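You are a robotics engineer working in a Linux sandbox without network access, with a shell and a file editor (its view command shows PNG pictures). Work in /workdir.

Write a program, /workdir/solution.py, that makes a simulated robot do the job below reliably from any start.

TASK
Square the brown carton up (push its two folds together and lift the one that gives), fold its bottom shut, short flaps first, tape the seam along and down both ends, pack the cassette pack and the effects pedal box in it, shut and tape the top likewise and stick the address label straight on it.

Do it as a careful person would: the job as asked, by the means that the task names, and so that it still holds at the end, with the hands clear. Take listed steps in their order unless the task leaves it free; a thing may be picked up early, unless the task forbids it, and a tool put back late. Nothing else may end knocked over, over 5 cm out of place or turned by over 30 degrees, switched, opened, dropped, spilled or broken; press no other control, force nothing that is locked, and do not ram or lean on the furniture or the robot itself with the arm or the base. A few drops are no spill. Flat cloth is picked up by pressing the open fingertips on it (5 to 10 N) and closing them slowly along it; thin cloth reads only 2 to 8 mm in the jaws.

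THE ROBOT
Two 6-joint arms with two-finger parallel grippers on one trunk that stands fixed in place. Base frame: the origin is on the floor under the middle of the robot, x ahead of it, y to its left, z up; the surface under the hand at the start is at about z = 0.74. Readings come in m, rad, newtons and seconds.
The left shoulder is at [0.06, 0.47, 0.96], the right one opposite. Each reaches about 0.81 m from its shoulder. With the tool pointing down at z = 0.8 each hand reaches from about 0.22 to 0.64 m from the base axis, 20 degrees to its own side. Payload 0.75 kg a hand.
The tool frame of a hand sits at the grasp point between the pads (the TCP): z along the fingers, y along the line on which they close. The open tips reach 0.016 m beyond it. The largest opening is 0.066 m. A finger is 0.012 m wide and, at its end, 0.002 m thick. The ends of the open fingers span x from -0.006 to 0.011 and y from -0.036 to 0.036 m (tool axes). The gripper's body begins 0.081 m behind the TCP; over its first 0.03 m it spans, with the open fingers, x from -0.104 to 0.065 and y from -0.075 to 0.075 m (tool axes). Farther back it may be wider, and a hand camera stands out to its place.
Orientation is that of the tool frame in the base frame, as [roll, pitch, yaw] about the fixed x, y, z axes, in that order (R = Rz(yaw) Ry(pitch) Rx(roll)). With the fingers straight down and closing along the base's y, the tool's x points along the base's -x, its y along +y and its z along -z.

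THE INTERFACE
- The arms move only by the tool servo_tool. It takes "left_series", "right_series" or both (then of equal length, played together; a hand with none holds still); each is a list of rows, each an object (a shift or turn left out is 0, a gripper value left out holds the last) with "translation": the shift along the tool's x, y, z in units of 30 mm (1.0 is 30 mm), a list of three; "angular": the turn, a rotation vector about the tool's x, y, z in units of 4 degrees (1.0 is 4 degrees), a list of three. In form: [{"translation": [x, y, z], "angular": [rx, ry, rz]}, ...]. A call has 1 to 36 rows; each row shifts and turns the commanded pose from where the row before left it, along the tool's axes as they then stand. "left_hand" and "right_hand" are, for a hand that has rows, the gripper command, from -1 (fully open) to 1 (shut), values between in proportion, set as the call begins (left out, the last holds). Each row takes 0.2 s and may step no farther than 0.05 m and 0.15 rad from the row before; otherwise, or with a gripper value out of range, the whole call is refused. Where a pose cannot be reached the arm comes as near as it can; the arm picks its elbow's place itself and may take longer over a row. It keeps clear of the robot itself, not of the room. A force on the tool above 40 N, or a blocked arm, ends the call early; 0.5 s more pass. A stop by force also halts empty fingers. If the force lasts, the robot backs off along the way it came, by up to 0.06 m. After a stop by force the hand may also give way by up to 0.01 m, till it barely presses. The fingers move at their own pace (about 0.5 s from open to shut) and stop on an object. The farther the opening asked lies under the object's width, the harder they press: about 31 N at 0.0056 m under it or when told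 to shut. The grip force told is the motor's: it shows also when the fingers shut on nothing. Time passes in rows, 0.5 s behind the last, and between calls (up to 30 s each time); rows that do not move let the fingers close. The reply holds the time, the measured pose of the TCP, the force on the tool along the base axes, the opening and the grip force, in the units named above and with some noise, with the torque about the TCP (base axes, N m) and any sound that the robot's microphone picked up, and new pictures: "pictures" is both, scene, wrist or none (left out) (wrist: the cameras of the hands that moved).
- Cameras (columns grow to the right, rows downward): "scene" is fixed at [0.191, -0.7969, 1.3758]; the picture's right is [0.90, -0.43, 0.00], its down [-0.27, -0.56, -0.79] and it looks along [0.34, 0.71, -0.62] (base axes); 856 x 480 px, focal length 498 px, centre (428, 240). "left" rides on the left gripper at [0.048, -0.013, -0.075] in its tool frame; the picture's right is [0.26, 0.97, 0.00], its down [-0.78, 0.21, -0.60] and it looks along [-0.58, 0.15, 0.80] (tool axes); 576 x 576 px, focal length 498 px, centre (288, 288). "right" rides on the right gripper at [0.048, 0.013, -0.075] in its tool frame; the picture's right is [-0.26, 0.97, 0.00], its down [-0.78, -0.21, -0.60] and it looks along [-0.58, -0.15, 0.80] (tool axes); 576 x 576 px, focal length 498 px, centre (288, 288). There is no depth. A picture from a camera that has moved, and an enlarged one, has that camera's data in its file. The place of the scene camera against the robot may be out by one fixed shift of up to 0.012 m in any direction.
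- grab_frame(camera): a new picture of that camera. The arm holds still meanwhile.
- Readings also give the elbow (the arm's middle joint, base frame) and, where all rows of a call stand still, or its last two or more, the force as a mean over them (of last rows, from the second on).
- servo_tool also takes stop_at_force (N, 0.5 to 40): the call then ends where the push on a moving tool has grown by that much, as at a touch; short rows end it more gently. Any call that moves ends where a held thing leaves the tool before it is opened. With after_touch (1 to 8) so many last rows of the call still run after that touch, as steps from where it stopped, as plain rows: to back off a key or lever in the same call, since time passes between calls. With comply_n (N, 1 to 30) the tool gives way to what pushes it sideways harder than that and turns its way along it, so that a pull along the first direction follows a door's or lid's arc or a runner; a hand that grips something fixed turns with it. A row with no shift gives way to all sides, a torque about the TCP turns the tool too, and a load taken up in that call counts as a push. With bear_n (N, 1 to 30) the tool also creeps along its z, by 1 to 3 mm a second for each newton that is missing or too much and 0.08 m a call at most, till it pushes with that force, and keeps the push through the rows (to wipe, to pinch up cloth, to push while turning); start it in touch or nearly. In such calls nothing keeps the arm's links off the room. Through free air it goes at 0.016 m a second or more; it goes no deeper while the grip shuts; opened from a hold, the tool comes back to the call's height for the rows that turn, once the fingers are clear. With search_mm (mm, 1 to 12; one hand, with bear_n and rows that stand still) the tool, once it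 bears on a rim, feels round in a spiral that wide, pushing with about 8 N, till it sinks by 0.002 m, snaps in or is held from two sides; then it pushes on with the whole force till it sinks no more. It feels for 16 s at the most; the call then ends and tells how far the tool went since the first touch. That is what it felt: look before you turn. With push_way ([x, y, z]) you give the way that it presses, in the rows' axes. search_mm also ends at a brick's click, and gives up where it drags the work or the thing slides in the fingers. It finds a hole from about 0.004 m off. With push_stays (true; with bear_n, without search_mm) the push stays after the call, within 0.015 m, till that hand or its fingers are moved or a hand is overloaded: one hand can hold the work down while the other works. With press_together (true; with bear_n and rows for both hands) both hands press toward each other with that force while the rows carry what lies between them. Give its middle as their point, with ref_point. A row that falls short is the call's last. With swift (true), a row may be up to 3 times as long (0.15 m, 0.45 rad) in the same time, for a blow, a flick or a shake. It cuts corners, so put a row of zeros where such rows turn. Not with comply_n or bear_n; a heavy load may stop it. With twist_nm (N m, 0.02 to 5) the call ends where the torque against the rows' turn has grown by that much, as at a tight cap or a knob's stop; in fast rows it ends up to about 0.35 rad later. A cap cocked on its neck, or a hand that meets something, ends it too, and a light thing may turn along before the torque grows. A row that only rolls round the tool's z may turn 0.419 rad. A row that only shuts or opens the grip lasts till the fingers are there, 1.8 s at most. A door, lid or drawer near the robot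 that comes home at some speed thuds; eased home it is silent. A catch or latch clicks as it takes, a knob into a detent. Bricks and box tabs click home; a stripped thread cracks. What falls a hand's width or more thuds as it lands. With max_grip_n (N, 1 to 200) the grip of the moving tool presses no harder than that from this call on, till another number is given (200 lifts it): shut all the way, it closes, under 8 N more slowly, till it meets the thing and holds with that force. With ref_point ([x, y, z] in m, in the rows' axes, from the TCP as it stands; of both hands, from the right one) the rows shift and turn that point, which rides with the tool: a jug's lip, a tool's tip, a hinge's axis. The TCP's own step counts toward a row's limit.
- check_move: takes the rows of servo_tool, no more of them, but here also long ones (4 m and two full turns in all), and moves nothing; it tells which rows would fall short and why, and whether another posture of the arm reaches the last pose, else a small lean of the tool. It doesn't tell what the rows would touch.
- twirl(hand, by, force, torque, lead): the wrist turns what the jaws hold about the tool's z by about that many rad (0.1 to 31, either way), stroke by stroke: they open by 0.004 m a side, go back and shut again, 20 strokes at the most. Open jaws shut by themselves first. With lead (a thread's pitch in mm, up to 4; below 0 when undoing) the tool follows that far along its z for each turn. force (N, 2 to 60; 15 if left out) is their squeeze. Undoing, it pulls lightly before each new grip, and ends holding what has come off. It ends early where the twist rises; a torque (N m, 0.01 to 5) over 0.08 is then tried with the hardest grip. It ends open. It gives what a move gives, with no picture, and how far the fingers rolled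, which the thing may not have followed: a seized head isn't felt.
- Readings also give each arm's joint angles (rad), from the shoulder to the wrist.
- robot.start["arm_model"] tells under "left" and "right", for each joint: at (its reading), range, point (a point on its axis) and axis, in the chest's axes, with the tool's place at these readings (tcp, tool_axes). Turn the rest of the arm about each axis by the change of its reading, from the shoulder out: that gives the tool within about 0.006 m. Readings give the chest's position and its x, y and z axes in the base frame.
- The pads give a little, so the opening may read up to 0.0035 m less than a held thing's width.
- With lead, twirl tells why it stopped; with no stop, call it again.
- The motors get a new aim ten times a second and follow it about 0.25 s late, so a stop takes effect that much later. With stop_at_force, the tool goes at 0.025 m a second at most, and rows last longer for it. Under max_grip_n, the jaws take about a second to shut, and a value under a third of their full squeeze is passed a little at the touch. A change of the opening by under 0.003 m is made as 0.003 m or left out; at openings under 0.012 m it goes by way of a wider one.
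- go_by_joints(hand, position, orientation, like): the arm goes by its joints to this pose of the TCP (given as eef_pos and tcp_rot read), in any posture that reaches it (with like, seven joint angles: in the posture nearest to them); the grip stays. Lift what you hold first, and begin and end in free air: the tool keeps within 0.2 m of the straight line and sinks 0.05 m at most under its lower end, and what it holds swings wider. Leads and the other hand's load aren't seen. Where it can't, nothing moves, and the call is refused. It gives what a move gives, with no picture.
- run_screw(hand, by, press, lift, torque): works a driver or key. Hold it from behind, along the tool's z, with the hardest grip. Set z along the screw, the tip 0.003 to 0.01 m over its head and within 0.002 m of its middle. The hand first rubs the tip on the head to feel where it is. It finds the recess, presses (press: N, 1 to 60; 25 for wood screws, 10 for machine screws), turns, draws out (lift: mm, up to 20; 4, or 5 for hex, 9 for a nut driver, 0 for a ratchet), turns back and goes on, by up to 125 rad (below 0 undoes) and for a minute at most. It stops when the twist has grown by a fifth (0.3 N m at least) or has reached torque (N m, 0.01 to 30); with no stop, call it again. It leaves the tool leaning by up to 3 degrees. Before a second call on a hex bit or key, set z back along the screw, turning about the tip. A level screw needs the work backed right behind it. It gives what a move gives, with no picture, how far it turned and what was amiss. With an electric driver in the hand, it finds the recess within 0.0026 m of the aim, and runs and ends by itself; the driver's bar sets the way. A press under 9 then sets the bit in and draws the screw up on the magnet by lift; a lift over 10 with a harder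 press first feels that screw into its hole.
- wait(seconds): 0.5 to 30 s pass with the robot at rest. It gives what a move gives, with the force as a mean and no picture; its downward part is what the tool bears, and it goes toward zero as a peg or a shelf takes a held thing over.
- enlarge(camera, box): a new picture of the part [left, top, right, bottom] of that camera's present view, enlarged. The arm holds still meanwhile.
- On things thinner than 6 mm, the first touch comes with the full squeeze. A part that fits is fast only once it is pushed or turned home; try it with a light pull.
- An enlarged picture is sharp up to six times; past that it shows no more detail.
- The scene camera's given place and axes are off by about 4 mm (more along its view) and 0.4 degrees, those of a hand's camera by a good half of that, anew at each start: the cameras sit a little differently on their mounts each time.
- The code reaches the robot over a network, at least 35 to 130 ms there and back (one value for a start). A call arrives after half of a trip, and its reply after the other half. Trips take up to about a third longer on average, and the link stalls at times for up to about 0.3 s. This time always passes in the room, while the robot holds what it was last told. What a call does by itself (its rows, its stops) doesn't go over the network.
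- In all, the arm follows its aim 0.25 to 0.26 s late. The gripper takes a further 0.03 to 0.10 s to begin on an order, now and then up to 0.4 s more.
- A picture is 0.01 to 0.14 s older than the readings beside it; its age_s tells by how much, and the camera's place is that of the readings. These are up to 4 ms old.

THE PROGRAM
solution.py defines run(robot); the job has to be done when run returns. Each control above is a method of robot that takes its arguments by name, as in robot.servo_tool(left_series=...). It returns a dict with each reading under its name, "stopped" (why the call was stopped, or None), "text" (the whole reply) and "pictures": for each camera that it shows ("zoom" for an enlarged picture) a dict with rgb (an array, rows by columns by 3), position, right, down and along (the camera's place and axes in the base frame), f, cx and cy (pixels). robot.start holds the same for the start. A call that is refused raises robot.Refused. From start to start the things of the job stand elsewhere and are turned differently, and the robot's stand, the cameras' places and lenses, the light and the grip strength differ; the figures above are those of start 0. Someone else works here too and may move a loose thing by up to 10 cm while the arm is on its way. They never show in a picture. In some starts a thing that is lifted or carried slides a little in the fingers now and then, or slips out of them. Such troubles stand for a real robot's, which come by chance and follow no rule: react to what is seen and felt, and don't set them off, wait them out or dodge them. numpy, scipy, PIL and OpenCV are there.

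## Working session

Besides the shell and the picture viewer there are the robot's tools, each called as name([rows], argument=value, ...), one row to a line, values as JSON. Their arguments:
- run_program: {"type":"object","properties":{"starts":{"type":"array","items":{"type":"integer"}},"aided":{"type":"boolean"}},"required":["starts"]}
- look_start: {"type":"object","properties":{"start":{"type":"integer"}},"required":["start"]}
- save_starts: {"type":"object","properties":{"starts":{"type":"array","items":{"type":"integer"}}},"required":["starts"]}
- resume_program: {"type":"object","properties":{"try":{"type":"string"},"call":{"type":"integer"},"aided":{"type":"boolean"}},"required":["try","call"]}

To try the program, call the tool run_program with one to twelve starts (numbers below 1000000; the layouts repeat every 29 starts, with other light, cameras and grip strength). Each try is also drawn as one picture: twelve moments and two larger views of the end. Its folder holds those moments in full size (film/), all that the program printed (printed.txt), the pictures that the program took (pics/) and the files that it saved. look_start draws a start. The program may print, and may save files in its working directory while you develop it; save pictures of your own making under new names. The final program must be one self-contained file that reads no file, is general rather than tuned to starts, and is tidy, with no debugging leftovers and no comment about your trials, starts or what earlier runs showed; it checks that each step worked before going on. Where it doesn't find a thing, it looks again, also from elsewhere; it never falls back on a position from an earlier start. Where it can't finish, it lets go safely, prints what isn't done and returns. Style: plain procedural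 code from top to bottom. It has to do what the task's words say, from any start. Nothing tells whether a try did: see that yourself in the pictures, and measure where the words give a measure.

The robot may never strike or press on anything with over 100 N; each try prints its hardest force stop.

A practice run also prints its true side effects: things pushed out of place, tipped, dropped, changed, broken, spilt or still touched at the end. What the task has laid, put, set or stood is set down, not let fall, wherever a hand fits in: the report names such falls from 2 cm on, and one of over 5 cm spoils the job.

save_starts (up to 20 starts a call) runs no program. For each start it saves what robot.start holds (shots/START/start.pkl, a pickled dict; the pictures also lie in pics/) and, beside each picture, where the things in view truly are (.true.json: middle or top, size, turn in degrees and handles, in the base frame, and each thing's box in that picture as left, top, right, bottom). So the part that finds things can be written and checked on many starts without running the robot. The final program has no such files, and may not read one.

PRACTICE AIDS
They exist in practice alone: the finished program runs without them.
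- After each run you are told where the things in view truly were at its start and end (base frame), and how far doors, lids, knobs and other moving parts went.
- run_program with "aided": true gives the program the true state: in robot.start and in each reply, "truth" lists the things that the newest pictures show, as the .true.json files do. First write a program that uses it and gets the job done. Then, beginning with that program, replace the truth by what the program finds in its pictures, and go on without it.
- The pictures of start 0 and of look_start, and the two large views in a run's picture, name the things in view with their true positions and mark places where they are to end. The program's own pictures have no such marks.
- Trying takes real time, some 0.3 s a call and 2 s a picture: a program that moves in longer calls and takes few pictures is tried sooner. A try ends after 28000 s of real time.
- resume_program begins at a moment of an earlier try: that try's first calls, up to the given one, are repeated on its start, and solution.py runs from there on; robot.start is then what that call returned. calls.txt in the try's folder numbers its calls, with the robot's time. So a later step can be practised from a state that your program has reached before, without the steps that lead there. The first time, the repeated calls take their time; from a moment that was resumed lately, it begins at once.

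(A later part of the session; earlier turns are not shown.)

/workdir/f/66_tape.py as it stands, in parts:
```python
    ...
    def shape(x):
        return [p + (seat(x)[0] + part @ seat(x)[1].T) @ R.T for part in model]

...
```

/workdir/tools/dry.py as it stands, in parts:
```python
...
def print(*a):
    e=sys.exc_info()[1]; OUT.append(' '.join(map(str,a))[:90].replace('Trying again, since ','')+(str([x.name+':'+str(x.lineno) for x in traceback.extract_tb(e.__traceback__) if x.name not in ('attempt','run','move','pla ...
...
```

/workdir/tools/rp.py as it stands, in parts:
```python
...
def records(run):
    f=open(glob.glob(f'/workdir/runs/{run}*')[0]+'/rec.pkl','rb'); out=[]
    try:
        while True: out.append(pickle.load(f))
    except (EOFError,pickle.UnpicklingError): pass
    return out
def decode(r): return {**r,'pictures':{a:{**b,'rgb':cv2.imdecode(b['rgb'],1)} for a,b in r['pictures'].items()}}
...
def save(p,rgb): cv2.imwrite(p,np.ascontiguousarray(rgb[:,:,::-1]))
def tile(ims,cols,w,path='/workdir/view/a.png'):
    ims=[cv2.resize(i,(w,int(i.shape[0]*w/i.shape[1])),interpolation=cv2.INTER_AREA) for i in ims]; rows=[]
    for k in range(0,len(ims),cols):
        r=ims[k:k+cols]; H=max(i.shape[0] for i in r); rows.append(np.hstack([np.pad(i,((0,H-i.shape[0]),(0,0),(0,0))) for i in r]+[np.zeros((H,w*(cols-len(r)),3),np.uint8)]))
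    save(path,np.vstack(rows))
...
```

```bash
cd /workdir; ls runs/123_start40/film runs/123_start40/pics | tr '\n' ' ' | cut -c1-2500; echo; awk -F'[][]' '$2>=386 && $2<=395' runs/123_start40/verbose.txt | cut -c1-200; cat tools/pics.py
```

```text
runs/123_start40/film: 00_0s.png 01_31s.png 02_65s.png 03_87s.png 04_125s.png 05_192s.png 06_277s.png 07_400s.png 08_563s.png 09_668s.png 10_745s.png 11_850s.png  runs/123_start40/pics: 000_left.json 000_left.png 000_right.json 000_right.png 000_scene.json 000_scene.png 007_scene.json 007_scene.png 008_zoom.json 008_zoom.png 014_left.json 014_left.png 018_left.json 018_left.png 023_left.json 023_left.png 028_left.json 028_left.png 031_left.json 031_left.png 036_left.json 036_left.png 041_left.json 041_left.png 046_left.json 046_left.png 051_left.json 051_left.png 055_left.json 055_left.png 060_left.json 060_left.png 065_left.json 065_left.png 074_right.json 074_right.png 079_right.json 079_right.png 084_right.json 084_right.png 090_right.json 090_right.png 097_right.json 097_right.png 103_right.json 103_right.png 108_right.json 108_right.png 114_right.json 114_right.png 119_right.json 119_right.png 125_right.json 125_right.png 130_right.json 130_right.png 136_right.json 136_right.png 143_scene.json 143_scene.png 148_left.json 148_left.png 149_zoom.json 149_zoom.png 165_left.json 165_left.png 166_zoom.json 166_zoom.png 172_right.json 172_right.png 173_zoom.json 173_zoom.png 178_right.json 178_right.png 179_zoom.json 179_zoom.png 185_left.json 185_left.png 187_zoom.json 187_zoom.png 199_right.json 199_right.png 200_zoom.json 200_zoom.png 212_zoom.json 212_zoom.png 217_zoom.json 217_zoom.png 222_zoom.json 222_zoom.png 227_zoom.json 227_zoom.png 234_zoom.json 234_zoom.png 240_right.json 240_right.png 241_zoom.json 241_zoom.png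 257_right.json 257_right.png 258_zoom.json 258_zoom.png 262_right.json 262_right.png 263_zoom.json 263_zoom.png 295_left.json 295_left.png 296_zoom.json 296_zoom.png 299_right.json 299_right.png 300_zoom.json 300_zoom.png 310_right.json 310_right.png 311_zoom.json 311_zoom.png 315_left.json 315_left.png 316_zoom.json 316_zoom.png 344_left.json 344_left.png 345_zoom.json 345_zoom.png 348_left.json 348_left.png 349_zoom.json 349_zoom.png 361_left.json 361_left.png 362_zoom.json 362_zoom.png 367_left.json 367_left.png 368_zoom.json 368_zoom.png 374_zoom.json 374_zoom.png 378_right.json 378_right.png 379_zoom.json 379_zoom.png 386_zoom.json 386_zoom.png 387_right.json 387_right.png 391_zoom.json 391_zoom.png 392_right.json 392_right.png 396_zoom.json 396_zoom.png 397_right.json 397_right.png 450_right.json 450_right.png 451_zoom.json 451_zoom.png 457_scene.json 457_scene.png 458_zoom.json 458_zoom.png 462_left.json 462_left.png 463_zoom.json

[386]     back_off 1248 l [ 0.453 -0.031  0.973] lag [1.2 0.8 1.6] F [0. 0. 0.] [ 7. -7. -1.] w 20.1
[387]     back_off 1248 l [ 0.457 -0.01   0.987] lag [0.1 0.6 1.6] F [0. 0. 0.] [ 7. -6. -0.] w 20.1
[388]     back_off 1248 l [0.46  0.011 1.   ] lag [-0.5  1.2  1.6] F [0. 0. 0.] [ 7. -6. -1.] w 20.1
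[388]   > set_down right
[389]     haul 1924 r [0.317 0.003 1.025] lag [-0.8  0.9  3.4] F [0. 0. 0.] [-0. -2. -4.] w 23.1
[391]   !! go_by_joints  heard: snap
# pics.py RUN from to [cols] [width]
exec(open('/workdir/tools/rp.py').read())
a=sys.argv; ims=[]
for x in records(a[1]):
    if x[0]=='reply' and int(a[2])<=x[1]<=int(a[3]) and x[3]['pictures']:
        for k,p in decode(x[3])['pictures'].items():
            im=np.ascontiguousarray(p['rgb']); cv2.putText(im,f'{x[1]} {k}',(5,30),0,1,(255,255,0),2); ims.append(im)
tile(ims,int(a[4]) if len(a)>4 else 3,int(a[5]) if len(a)>5 else 440)
```

```bash
cd /workdir; python3 tools/pics.py 123_start40 346 422 4 400; python3 - <<'E'
from PIL import Image
a=Image.open('/workdir/runs/123_start40/film/09_668s.png'); print(a.size)
w,h=a.size
a.crop((int(w*0.25),int(h*0.3),int(w*0.75),int(h*0.85))).resize((1100,680),Image.LANCZOS).save('/workdir/view/b.png')
E
```

```text
(640, 400)
```

View /workdir/view/a.png

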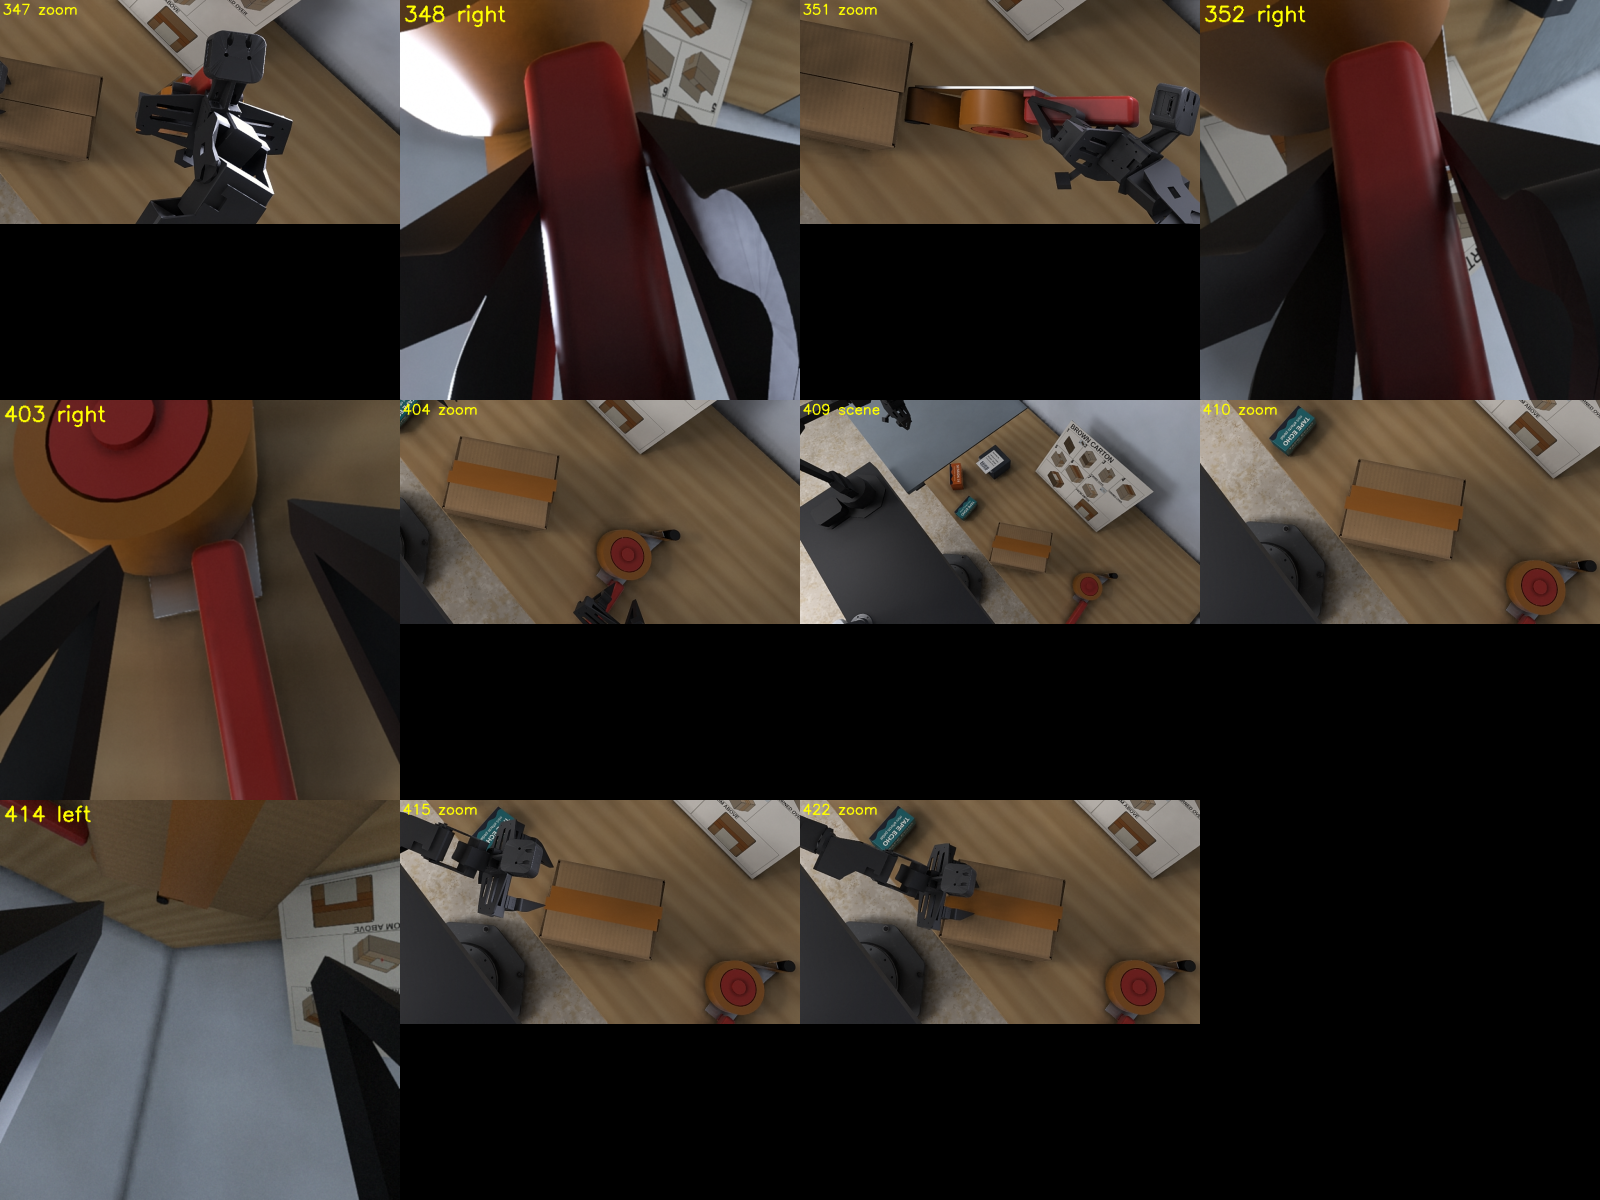

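View /workdir/view/b.png

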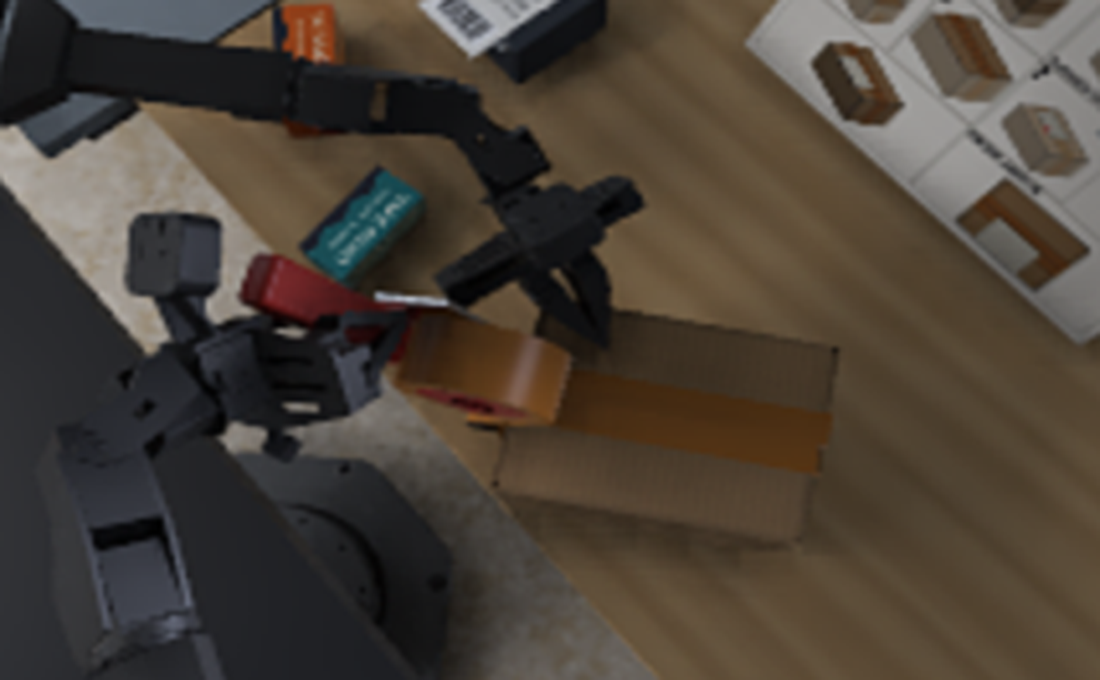

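```bash
cd /workdir; for r in runs/121* runs/122*; do echo $r; grep -v "^\[[0-9]*\] *>" $r/log.txt | cut -c1-160 | tail -32; done; grep -h -B3 -A1 "snap" runs/11[5-9]*/verbose.txt runs/120*/verbose.txt | grep -A1 "snap" | grep roll | cut -c1-130
```

```text
runs/121_start40
[393]       feel right [ 0.3 -0.4  0. ] lag [ 1.3 -0.   0.2]
[397]       feel right [0.  0.  5.4] lag [4.4 1.6 0.1]
[406] q [ 1.468  0.819  0.659 -1.069  1.641  0.382] [ 0.    -0.001  0.001]
[408]  TROUBLE the right hand did not meet what it felt for ['feel:445']
[408] GAVE UP the right hand did not meet what it felt for
[408] END cpu 1
runs/122_start40
[390]       carton [ 0.453 -0.157] [129.  -2.  86.  89.  94.  91.] q0.33 err [ 1. -1.] -0 z0.866 tilt90 lw89 f90 l90 b90 r94
[392]       gun psi 51.7 [121.  34. 144.] q0.31 err [ 1. -2.  1.]
[397]       feel right [-3.7  4.6  0. ] lag [ 0.9 -0.9 -0.1]
[401]       feel right [0.  0.  3.9] lag [ 5.2  1.3 -0.2]
[410] q [ 1.462  0.749  0.815 -1.064  1.585  0.43 ] [0.001 0.003 0.006]
[414]       feel right [ 7.2 -9.   0. ] lag [ 0.7  1.8 -0.6]
[414] q [ 1.429  0.643  0.992 -1.076  1.516  0.469] [ 0.001  0.002 -0.001]
[416] q [ 1.45   0.73   1.047 -1.127  1.497  0.562] [0.001 0.001 0.001]
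[417] 37 None [-0.001  0.002  0.   ]
[418] 40 None [-0.001  0.002  0.001]
[419] 43 None [-0.001  0.003 -0.   ]
[420] 46 None [-0.001  0.003 -0.003]
[421] 49 None [-0.     0.001 -0.005]
[422] 52 None [ 0.001 -0.001 -0.005]
[423] 55 None [ 0.001 -0.003 -0.006]
[424] 58 None [ 0.001 -0.005 -0.007]
[429]   !! servo_tool  heard: snap
[431]       gun psi 45.9 [135.  39. 134.] q0.20 err [-1. -7.  5.]
[438]       gun psi 52.3 [122.  37. 146.] q0.42 err [ 1. -2.  2.]
[451]       see tape gun [ 0.532 -0.491  9.636] err [ 0.5 -2.4  0.6] q0.35
[454]       carton [ 0.453 -0.157] [129.  -1.  90.  90.  90.  90.] q0.22 err [ 1. -1.] -0 z0.866 tilt90 lwNone fNone lNone bNone rNone
[463]        tape [1. 1. 1.]
[466] END cpu 6
[675]     roll 2307 r [ 0.617 -0.342  0.931] lag [ 3.2 -3.  -2.8] F [-3.  4.  1.] [ 2. -3. -9.] w 22.3
[676]     roll 2307 r [ 0.617 -0.342  0.935] lag [ 3.1 -3.4 -2.6] F [-3.  4.  1.] [ 2. -4. -9.] w 22.3
[704]     roll 2307 r [0.3   0.068 0.917] lag [ 2.   3.9 -1.8] F [ 3. -4. -1.] [-3. -6. -2.] w 22.6
[705]     roll 2307 r [0.299 0.068 0.913] lag [ 1.8  3.7 -3.5] F [ 3. -4. -1.] [-2. -1. -2.] w 22.6
[712]     roll 2307 r [0.327 0.035 0.946] lag [-2.6  5.  -1.2] F [ 2. -3.  0.] [-0. 11. -7.] w 22.6
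[713]     roll 2307 r [0.335 0.025 0.958] lag [-2.9  3.  -3.6] F [ 2. -3.  0.] [-1. 12. -5.] w 22.6
[460]     roll 2307 r [0.304 0.003 1.036] lag [-0.3  1.8 -2.9] F [ 3. -3.  0.] [-2. 11. -3.] w 22.2
[769]     roll 2307 r [ 0.507 -0.226  1.051] lag [-0.3 -0.9  2.7] F [0. 0. 0.] [ 6.  4. -3.] w 22.0
[785]     roll 2307 r [0.283 0.061 0.903] lag [1.7 2.4 1.4] F [ 3. -4.  0.] [-3. 12. -8.] w 22.0
[786]     roll 2307 r [0.325 0.009 0.961] lag [-0.3  0.7 -2. ] F [ 2. -3.  0.] [-3. 10. -4.] w 22.0
[375]     roll 2307 r [0.316 0.009 1.039] lag [-0.8 -0.5 -1.5] F [ 3. -3.  0.] [-2. 13. -2.] w 22.0
[712]     roll 2307 r [ 0.51  -0.233  1.052] lag [-2.2 -1.3 -0.7] F [0. 0. 0.] [ 6.  2. -3.] w 22.0
[729]     roll 2307 r [0.33  0.007 0.963] lag [ 1.2 -0.1 -2.9] F [ 2. -3.  0.] [-0. 11. -6.] w 22.0
[368]     roll 2307 r [0.32  0.    1.035] lag [-0.9  0.8 -2.8] F [ 3. -3.  0.] [-2. 12. -1.] w 22.1
[658]     roll 2307 r [ 0.512 -0.221  1.046] lag [0.5 0.7 3.6] F [0. 0. 0.] [ 8.  4. -2.] w 21.9
[676]     roll 2307 r [0.286 0.062 0.903] lag [2.8 3.2 0.2] F [ 3. -4.  0.] [-3. 15. -7.] w 22.3
[677]     roll 2307 r [0.328 0.01  0.958] lag [ 1.1  1.6 -1.7] F [ 2. -3.  0.] [-2. 12. -6.] w 22.3
[363]     roll 2307 r [0.323 0.002 1.036] lag [ 0.8  2.3 -2.5] F [ 3. -3.  0.] [-2. 11. -2.] w 22.2
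[698]     roll 2307 r [ 0.511 -0.22   1.052] lag [ 0.4 -0.9 -0.7] F [0. 0. 0.] [ 6.  4. -3.] w 22.0
[713]     roll 2307 r [0.285 0.063 0.908] lag [ 0.8  2.2 -3.9] F [ 3. -4.  0.] [-2. 12. -7.] w 22.0
[714]     roll 2307 r [0.327 0.011 0.964] lag [-0.8  0.6 -4.2] F [ 2. -3.  0.] [-1. 12. -6.] w 22.0
[376]     roll 2307 r [ 0.322 -0.001  1.031] lag [0.2 0.8 0.6] F [ 3. -3.  0.] [-1. 12. -4.] w 22.4
[675]     roll 2307 r [ 0.512 -0.227  1.048] lag [ 0.8 -0.1  0.2] F [0. 0. 0.] [ 7.  3. -4.] w 21.7
[691]     roll 2307 r [0.293 0.067 0.907] lag [ 2.2  1.8 -1.4] F [ 3. -4.  0.] [-4. 13. -7.] w 22.0
[692]     roll 2307 r [0.334 0.013 0.963] lag [ 1.   1.7 -3.7] F [ 2. -3.  0.] [ 0. 13. -6.] w 22.0
[367]     roll 2307 r [0.326 0.013 1.041] lag [-2.   0.8 -4. ] F [ 2. -3.  0.] [ 0. 13. -3.] w 22.4
[657]     roll 2307 r [ 0.514 -0.229  1.054] lag [-2.2 -1.   0.3] F [0. 0. 0.] [ 7.  4. -3.] w 21.8
[673]     roll 2307 r [0.297 0.062 0.91 ] lag [-0.1  1.6 -2.5] F [ 3. -4.  0.] [-3.  9. -7.] w 22.4
[674]     roll 2307 r [0.338 0.008 0.968] lag [-2.1 -0.2 -5. ] F [ 2. -3.  0.] [-1. 14. -2.] w 22.4
[405]     roll 2307 r [0.324 0.008 1.038] lag [-2.   0.3 -4.4] F [ 3. -3.  0.] [-2. 12. -2.] w 22.3
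[698]     roll 2307 r [ 0.517 -0.23   1.05 ] lag [-2.5 -1.5  1.8] F [0. 0. 0.] [ 7.  3. -3.] w 21.8
[714]     roll 2307 r [0.295 0.06  0.905] lag [ 0.4  1.2 -0.2] F [ 3. -4.  0.] [-3. 14. -8.] w 22.1
[715]     roll 2307 r [0.336 0.008 0.963] lag [-2.2 -1.  -4.4] F [ 2. -3.  0.] [-1. 12. -4.] w 22.1
[390]     roll 2307 r [0.308 0.001 1.028] lag [ 0.   0.2 -0.4] F [ 3. -3.  0.] [-2. 12. -3.] w 21.8
[683]     roll 2307 r [ 0.512 -0.22   1.049] lag [-0.7 -1.8  1.4] F [0. 0. 0.] [ 7.  4. -3.] w 21.8
[699]     roll 2307 r [0.281 0.064 0.9  ] lag [ 0.9  1.5 -2.2] F [ 3. -4.  0.] [-2. 14. -8.] w 21.8
[700]     roll 2307 r [0.323 0.013 0.955] lag [ 0.3  0.2 -2.1] F [ 2. -3.  0.] [-1. 12. -6.] w 21.8
```

```bash
cd /workdir; python3 - <<'E'
exec(open('/workdir/tools/rp.py').read())
ims=[]
for x in records('123_start40'):
    if x[0]=='reply' and x[1] in (404,351) and x[3]['pictures']:
        for k,p in decode(x[3])['pictures'].items():
            im=np.ascontiguousarray(p['rgb']); h,w=im.shape[:2]
            c=im[int(h*.45):int(h*.85),int(w*.45):int(w*.8)] if x[1]==404 else im[int(h*.25):int(h*.7),int(w*.2):int(w*.6)]
            ims.append(cv2.resize(c,None,fx=3,fy=3,interpolation=cv2.INTER_CUBIC))
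tile(ims,2,800)
E
ls exp view | tr '\n' ' ' | cut -c1-1500
```

```text
exp: b1.py b2.py b3.py b4.py c1.py c2.py cal1.py e1.py e2.py e3.py e4.py f1.py f10.py f11.py f12.py f13.py f14.py f2.py f3.py f4.py f5.py f6.py f7.py f8.py f9.py fl1.py fl2.py fl3.py fl4.py g1.py g2.py id1.py id2.py id3.py k1.py l1.py p1.py r1.py s1.py s2.py s3.py t1.py t10.py t11.py t12.py t13.py t14.py t2.py t3.py t4.py t5.py t6.py t7.py t8.py t9.py u1.py u2.py u3.py  view: a.png b.png layouts.pkl t15.png t16.png 
```

View /workdir/view/a.png

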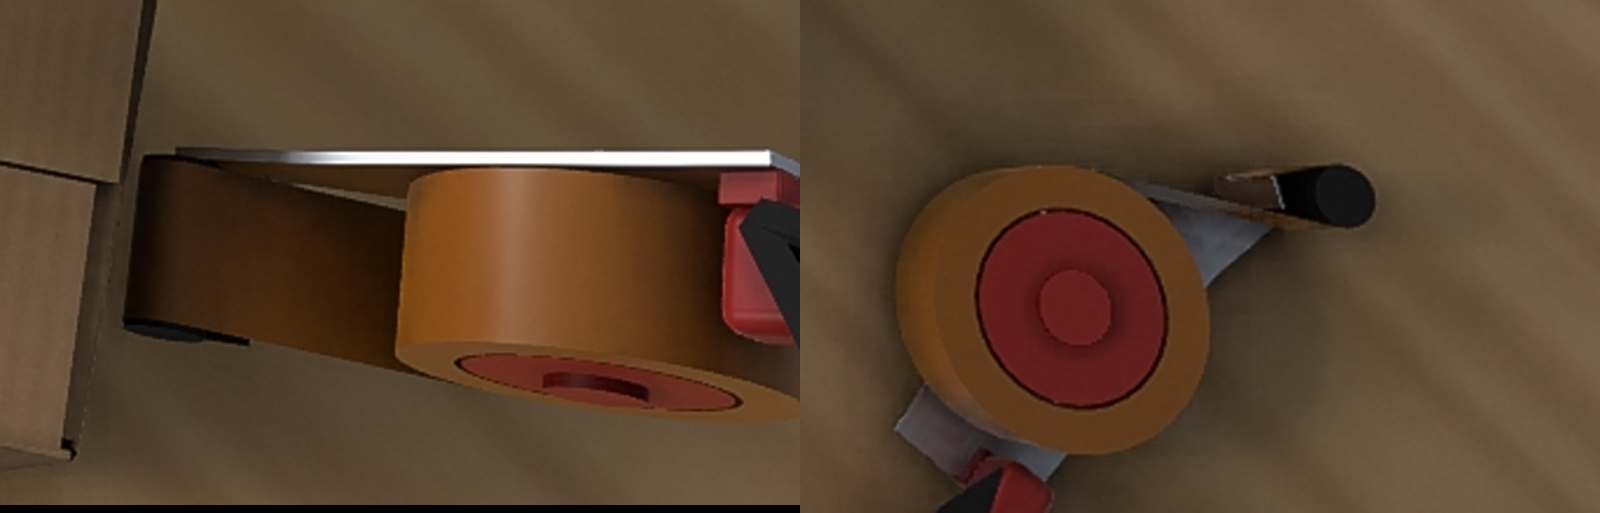

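```bash
cd /workdir; awk -F'[][]' '$2>=410 && $2<=431' runs/122_start40/verbose.txt | cut -c1-150 | grep -v " l \["; python3 tools/pics.py 122_start40 412 470 4 400
```

```text
[410]     roll 2307 r [0.293 0.053 1.044] lag [0.6 3.1 5.9] F [0. 0. 0.] [ -2. -12.  -6.] w 21.9
[410] q [ 1.462  0.749  0.815 -1.064  1.585  0.43 ] [0.001 0.003 0.006]
[410] > feel right
[411]     feel 439 r [0.305 0.039 1.049] lag [-2.8  5.5 -1.2] F [ 3. -4.  0.] [-0. 16. -2.] w 22.4
[412]     feel 439 r [0.308 0.035 1.049] lag [-1.4  4.7 -1.3] F [ 3. -4.  0.] [-1. 15. -3.] w 23.0
[413]   !! servo_tool  heard: rip
[413]     feel 439 r [0.308 0.033 1.05 ] lag [ 0.6  1.8 -1.1] F [ 3. -4.  0.] [-2. 17. -3.] w 23.1
[414]     feel 446 r [0.309 0.032 1.05 ] lag [ 0.7  1.8 -0.6] F [ 3. -4.  0.] [-1. 16. -3.] w 23.3
[414]       feel right [ 7.2 -9.   0. ] lag [ 0.7  1.8 -0.6]
[414] q [ 1.429  0.643  0.992 -1.076  1.516  0.469] [ 0.001  0.002 -0.001]
[416]   !! servo_tool  heard: rip
[416]     roll 2307 r [0.303 0.039 0.996] lag [0.5 1.3 0.7] F [ 3. -4.  0.] [-2. 15. -5.] w 23.5
[416] q [ 1.45   0.73   1.047 -1.127  1.497  0.562] [0.001 0.001 0.001]
[417]     roll 2307 r [0.308 0.033 1.003] lag [-0.6  1.6  0.4] F [ 2. -3.  0.] [-1. 13. -5.] w 23.5
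[417] 37 None [-0.001  0.002  0.   ]
[418]     roll 2307 r [0.313 0.027 1.01 ] lag [-0.7  2.5  0.7] F [ 2. -3.  0.] [-0. 14. -5.] w 23.5
[418] 40 None [-0.001  0.002  0.001]
[419]     roll 2307 r [0.317 0.021 1.016] lag [-1.   3.5 -0. ] F [ 2. -3.  0.] [-0. 14. -4.] w 23.5
[419] 43 None [-0.001  0.003 -0.   ]
[420]     roll 2307 r [0.321 0.016 1.024] lag [-0.9  2.7 -3. ] F [ 2. -3.  0.] [ 0. 14. -3.] w 23.5
[420] 46 None [-0.001  0.003 -0.003]
[421]     roll 2307 r [0.326 0.01  1.032] lag [-0.2  1.  -4.6] F [ 2. -3.  0.] [-2. 15. -2.] w 23.5
[421] 49 None [-0.     0.001 -0.005]
[422]     roll 2307 r [0.331 0.004 1.038] lag [ 0.7 -1.  -4.9] F [ 2. -3.  0.] [-2. 14.  0.] w 23.3
[422] 52 None [ 0.001 -0.001 -0.005]
[423]     roll 2307 r [ 0.335 -0.001  1.044] lag [ 0.6 -3.1 -5.7] F [ 2. -3.  0.] [-3. 14.  1.] w 23.5
[423] 55 None [ 0.001 -0.003 -0.006]
[424]     roll 2307 r [ 0.34  -0.008  1.049] lag [ 1.1 -4.7 -6.7] F [ 2. -3.  0.] [-1. 14.  1.] w 23.5
[424] 58 None [ 0.001 -0.005 -0.007]
[425]     roll 2307 r [0.323 0.015 1.026] lag [-0.6  3.3  2.5] F [0. 0. 0.] [-2. -8. -6.] w 23.1
[429]   !! servo_tool  heard: snap
[429]     roll 2307 r [ 0.463 -0.159  1.201] lag [0.6 3.1 4.3] F [0. 0. 0.] [ 0.  1. -7.] w 23.1
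[429] > put_gun_back
[429]  > see_gun
[431]       gun psi 45.9 [135.  39. 134.] q0.20 err [-1. -7.  5.]
```

View /workdir/view/a.png

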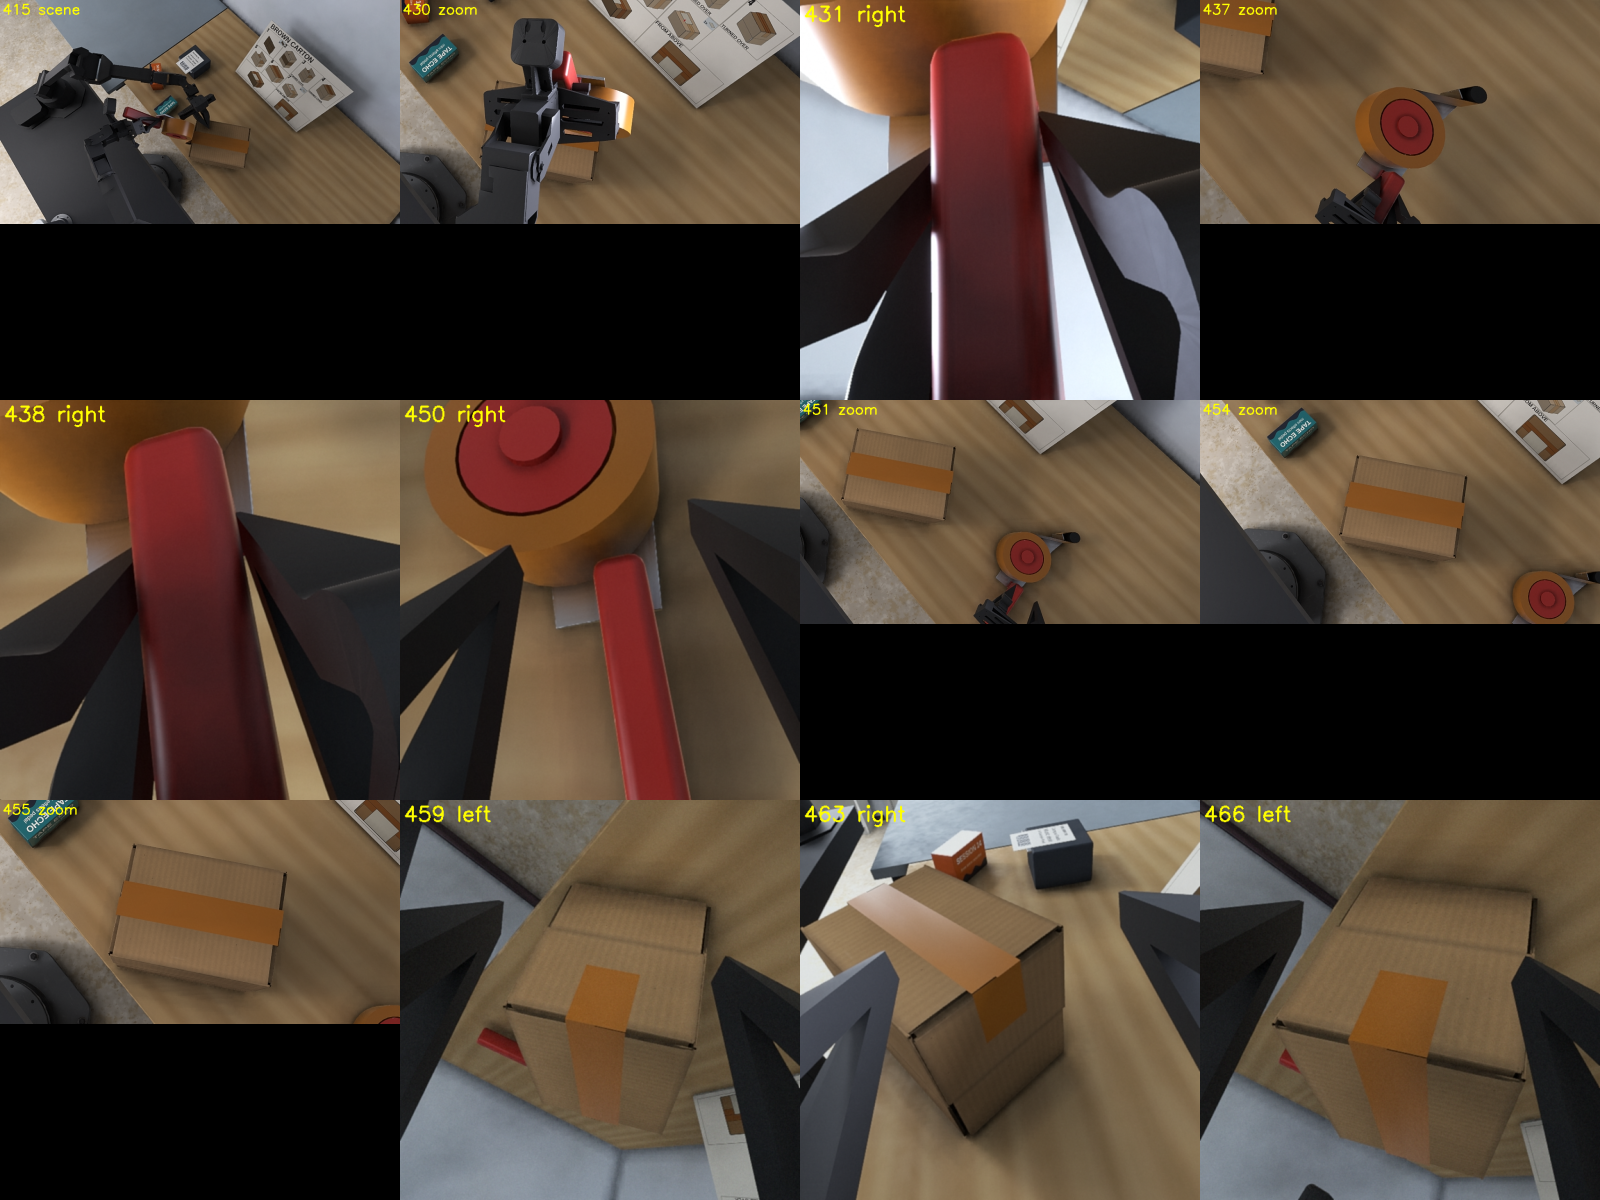

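```bash
cd /workdir; awk -F'[][]' '$2>=352 && $2<=400' runs/123_start46/verbose.txt | cut -c1-170 | grep -v "back_off" | head -50; python3 tools/pics.py 123_start46 355 396 4 400
```

```text
[353]       carton [ 0.443 -0.178] [130.  -2.  45.  98.  44.  88.] q0.27 err [-0. -2.] 0 z0.866 tilt90 lw88 f43 l88 b43 r100
[354]     hold_shut 2280 l [ 0.399 -0.128  1.001] lag [ 1.2 -0.  -1.6] F [0. 0. 0.] [-5. 10. -2.] w 65.5
[355]     settle 466 l [ 0.4   -0.128  1.001] lag [ 0.8  0.4 -1.6] F [0. 0. 0.] [-4.  7. -1.] w 65.5
[356]     settle 473 l [ 0.4   -0.128  0.999] lag [-0.1  0.1  1.1] F [0. 0. 0.] [ 0. -2.  3.] w 65.5
[357]     hold_shut 2282 l [ 0.402 -0.128  0.963] lag [ -1.9   1.1 -13.3] F [0. 0. 0.] [-0. -1.  8.] w 65.8
[358]     hold_shut 2283 l [ 0.401 -0.125  0.939] lag [-0.7 -2.8 -4. ] F [  0.   0. -15.] [ 3. -6. 19.] w 49.8
[358]     > look_at_carton
[359]       carton [ 0.442 -0.178] [130.  -3.  86.  98.  93.  89.] q0.23 err [-1. -1.] -0 z0.866 tilt90 lw88 f90 l90 b90 r100
[359]    > take_gun
[359]     > pick right tape gun 0.05 0.024
[360]     approach 539 r [ 0.38  -0.571  1.044] lag [ 1.6  1.3 -2.8] F [0. 0. 0.] [ 3. -1.  1.] w 49.8
[361]      > look_again tape gun right
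[363]       see tape gun [ 0.533 -0.511 24.601] err [-3.2 -4.  -0.4] q0.28
[364]     pick 1904 r [ 0.491 -0.549  0.808] lag [ 0.8  0.2 -1. ] F [0. 0. 0.] [-4.  1.  3.] w 49.8
[365]     settle 466 r [ 0.492 -0.549  0.808] lag [-0.   0.2 -0.6] F [0. 0. 0.] [-4.  1.  3.] w 49.8
[366]     pick 1907 r [ 0.509 -0.549  0.797] lag [ -8.9   5.3 -17.8] F [0. 0. 0.] [-2. -1. 24.] w 49.8
[367]     pick 1909 r [ 0.471 -0.557  0.833] lag [ 0.5 -1.   2.4] F [0. 0. 0.] [ 5. -1. -4.] w 49.8
[367]      TROUBLE a finger came down on the tape gun ['pick:1910']
[367]   > let_go
[368]     let_go 1984 l [ 0.402 -0.124  0.951] lag [ -1.3  -0.2 -12.3] F [0. 0. 0.] [ 2. -6.  3.] w 49.8
[369]     let_go 1986 l [ 0.369 -0.089  1.034] lag [-1.  -0.2  0.6] F [0. 0. 0.] [ 5. -8.  1.] w 49.8
[370]     let_go 1984 r [ 0.469 -0.556  0.833] lag [ 1.1 -0.3  0.7] F [0. 0. 0.] [ 3. -1. -0.] w 49.8
[373]   > check_table
[374]    > look_at_carton
[375]       carton [ 0.442 -0.177] [130.  -2.  56.  89.  54.  92.] q0.31 err [-2. -1.] 0 z0.866 tilt90 lw88 f53 l89 b53 rNone
[375]   > get_ready_to_tape
[375]    > hold_shut
[376]     approach 539 l [0.396 0.47  1.041] lag [ 1.1  0.2 -0.2] F [0. 0. 0.] [ 4. -1.  1.] w 65.8
[378]     > look_at_carton left
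[380]       carton [ 0.442 -0.177] [130.  -2.  55.  90.  53.  90.] q0.28 err [-1. -1.] -0 z0.866 tilt90 lw88 f53 l89 b53 r100
[381]     hold_shut 2280 l [ 0.399 -0.126  1.001] lag [ 0.8 -0.1 -1.4] F [0. 0. 0.] [-4.  8. -3.] w 65.8
[382]     settle 466 l [ 0.4   -0.127  1.001] lag [ 0.2  0.6 -1.4] F [0. 0. 0.] [-1. -1.  2.] w 65.8
[383]     settle 473 l [ 0.401 -0.126  0.999] lag [-0.8 -0.1  1. ] F [0. 0. 0.] [-3.  7. -1.] w 65.8
[384]     hold_shut 2282 l [ 0.401 -0.126  0.96 ] lag [-0.7  0.2 -9.9] F [0. 0. 0.] [ 1. -2.  6.] w 66.1
[385]     hold_shut 2283 l [ 0.4   -0.124  0.939] lag [ 0.  -2.2 -3.9] F [  0.   0. -15.] [ 2. -5. 18.] w 50.1
[385]     > look_at_carton
[386]       carton [ 0.443 -0.178] [130.  -2.  85.  88.  95.  88.] q0.22 err [-0. -2.] -0 z0.866 tilt90 lw88 f90 l90 b90 r100
[386]    > take_gun
[386]     > pick right tape gun 0.05 0.024
[387]     approach 539 r [ 0.382 -0.57   1.046] lag [-0.6  0.4 -4.7] F [0. 0. 0.] [ 2. -0.  0.] w 49.8
[388]      > look_again tape gun right
[390]       see tape gun [ 0.532 -0.511 24.955] err [-3.5 -3.7 -0. ] q0.29
[391]     pick 1904 r [ 0.501 -0.544  0.808] lag [-0.   0.1 -1.1] F [0. 0. 0.] [ 1. -0.  2.] w 49.8
[392]     settle 466 r [ 0.5   -0.544  0.807] lag [ 0.3  0.2 -0.4] F [0. 0. 0.] [1. 0. 2.] w 49.8
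[393]     pick 1907 r [ 0.501 -0.544  0.78 ] lag [-0.4 -0.  -1.1] F [0. 0. 0.] [-4.  2.  2.] w 49.8
[394]     pick 1907 r [ 0.501 -0.545  0.766] lag [-0.6  0.8 -0.9] F [0. 0. 0.] [-4.  1.  2.] w 49.8
[395]     close_on 1891 r [ 0.502 -0.546  0.766] lag [-1.2  1.3 -0.7] F [0. 0. 0.] [-4.  2.  4.] w 22.4
[396]     take_gun 2329 r [ 0.501 -0.544  0.882] lag [-0.2  0.   3. ] F [0. 0. 0.] [ 0. -0. -8.] w 21.8
[396]     > see_gun
[398]       gun psi 49.8 [127.  36. 136.] q0.43 err [-3. -5.  3.]
```

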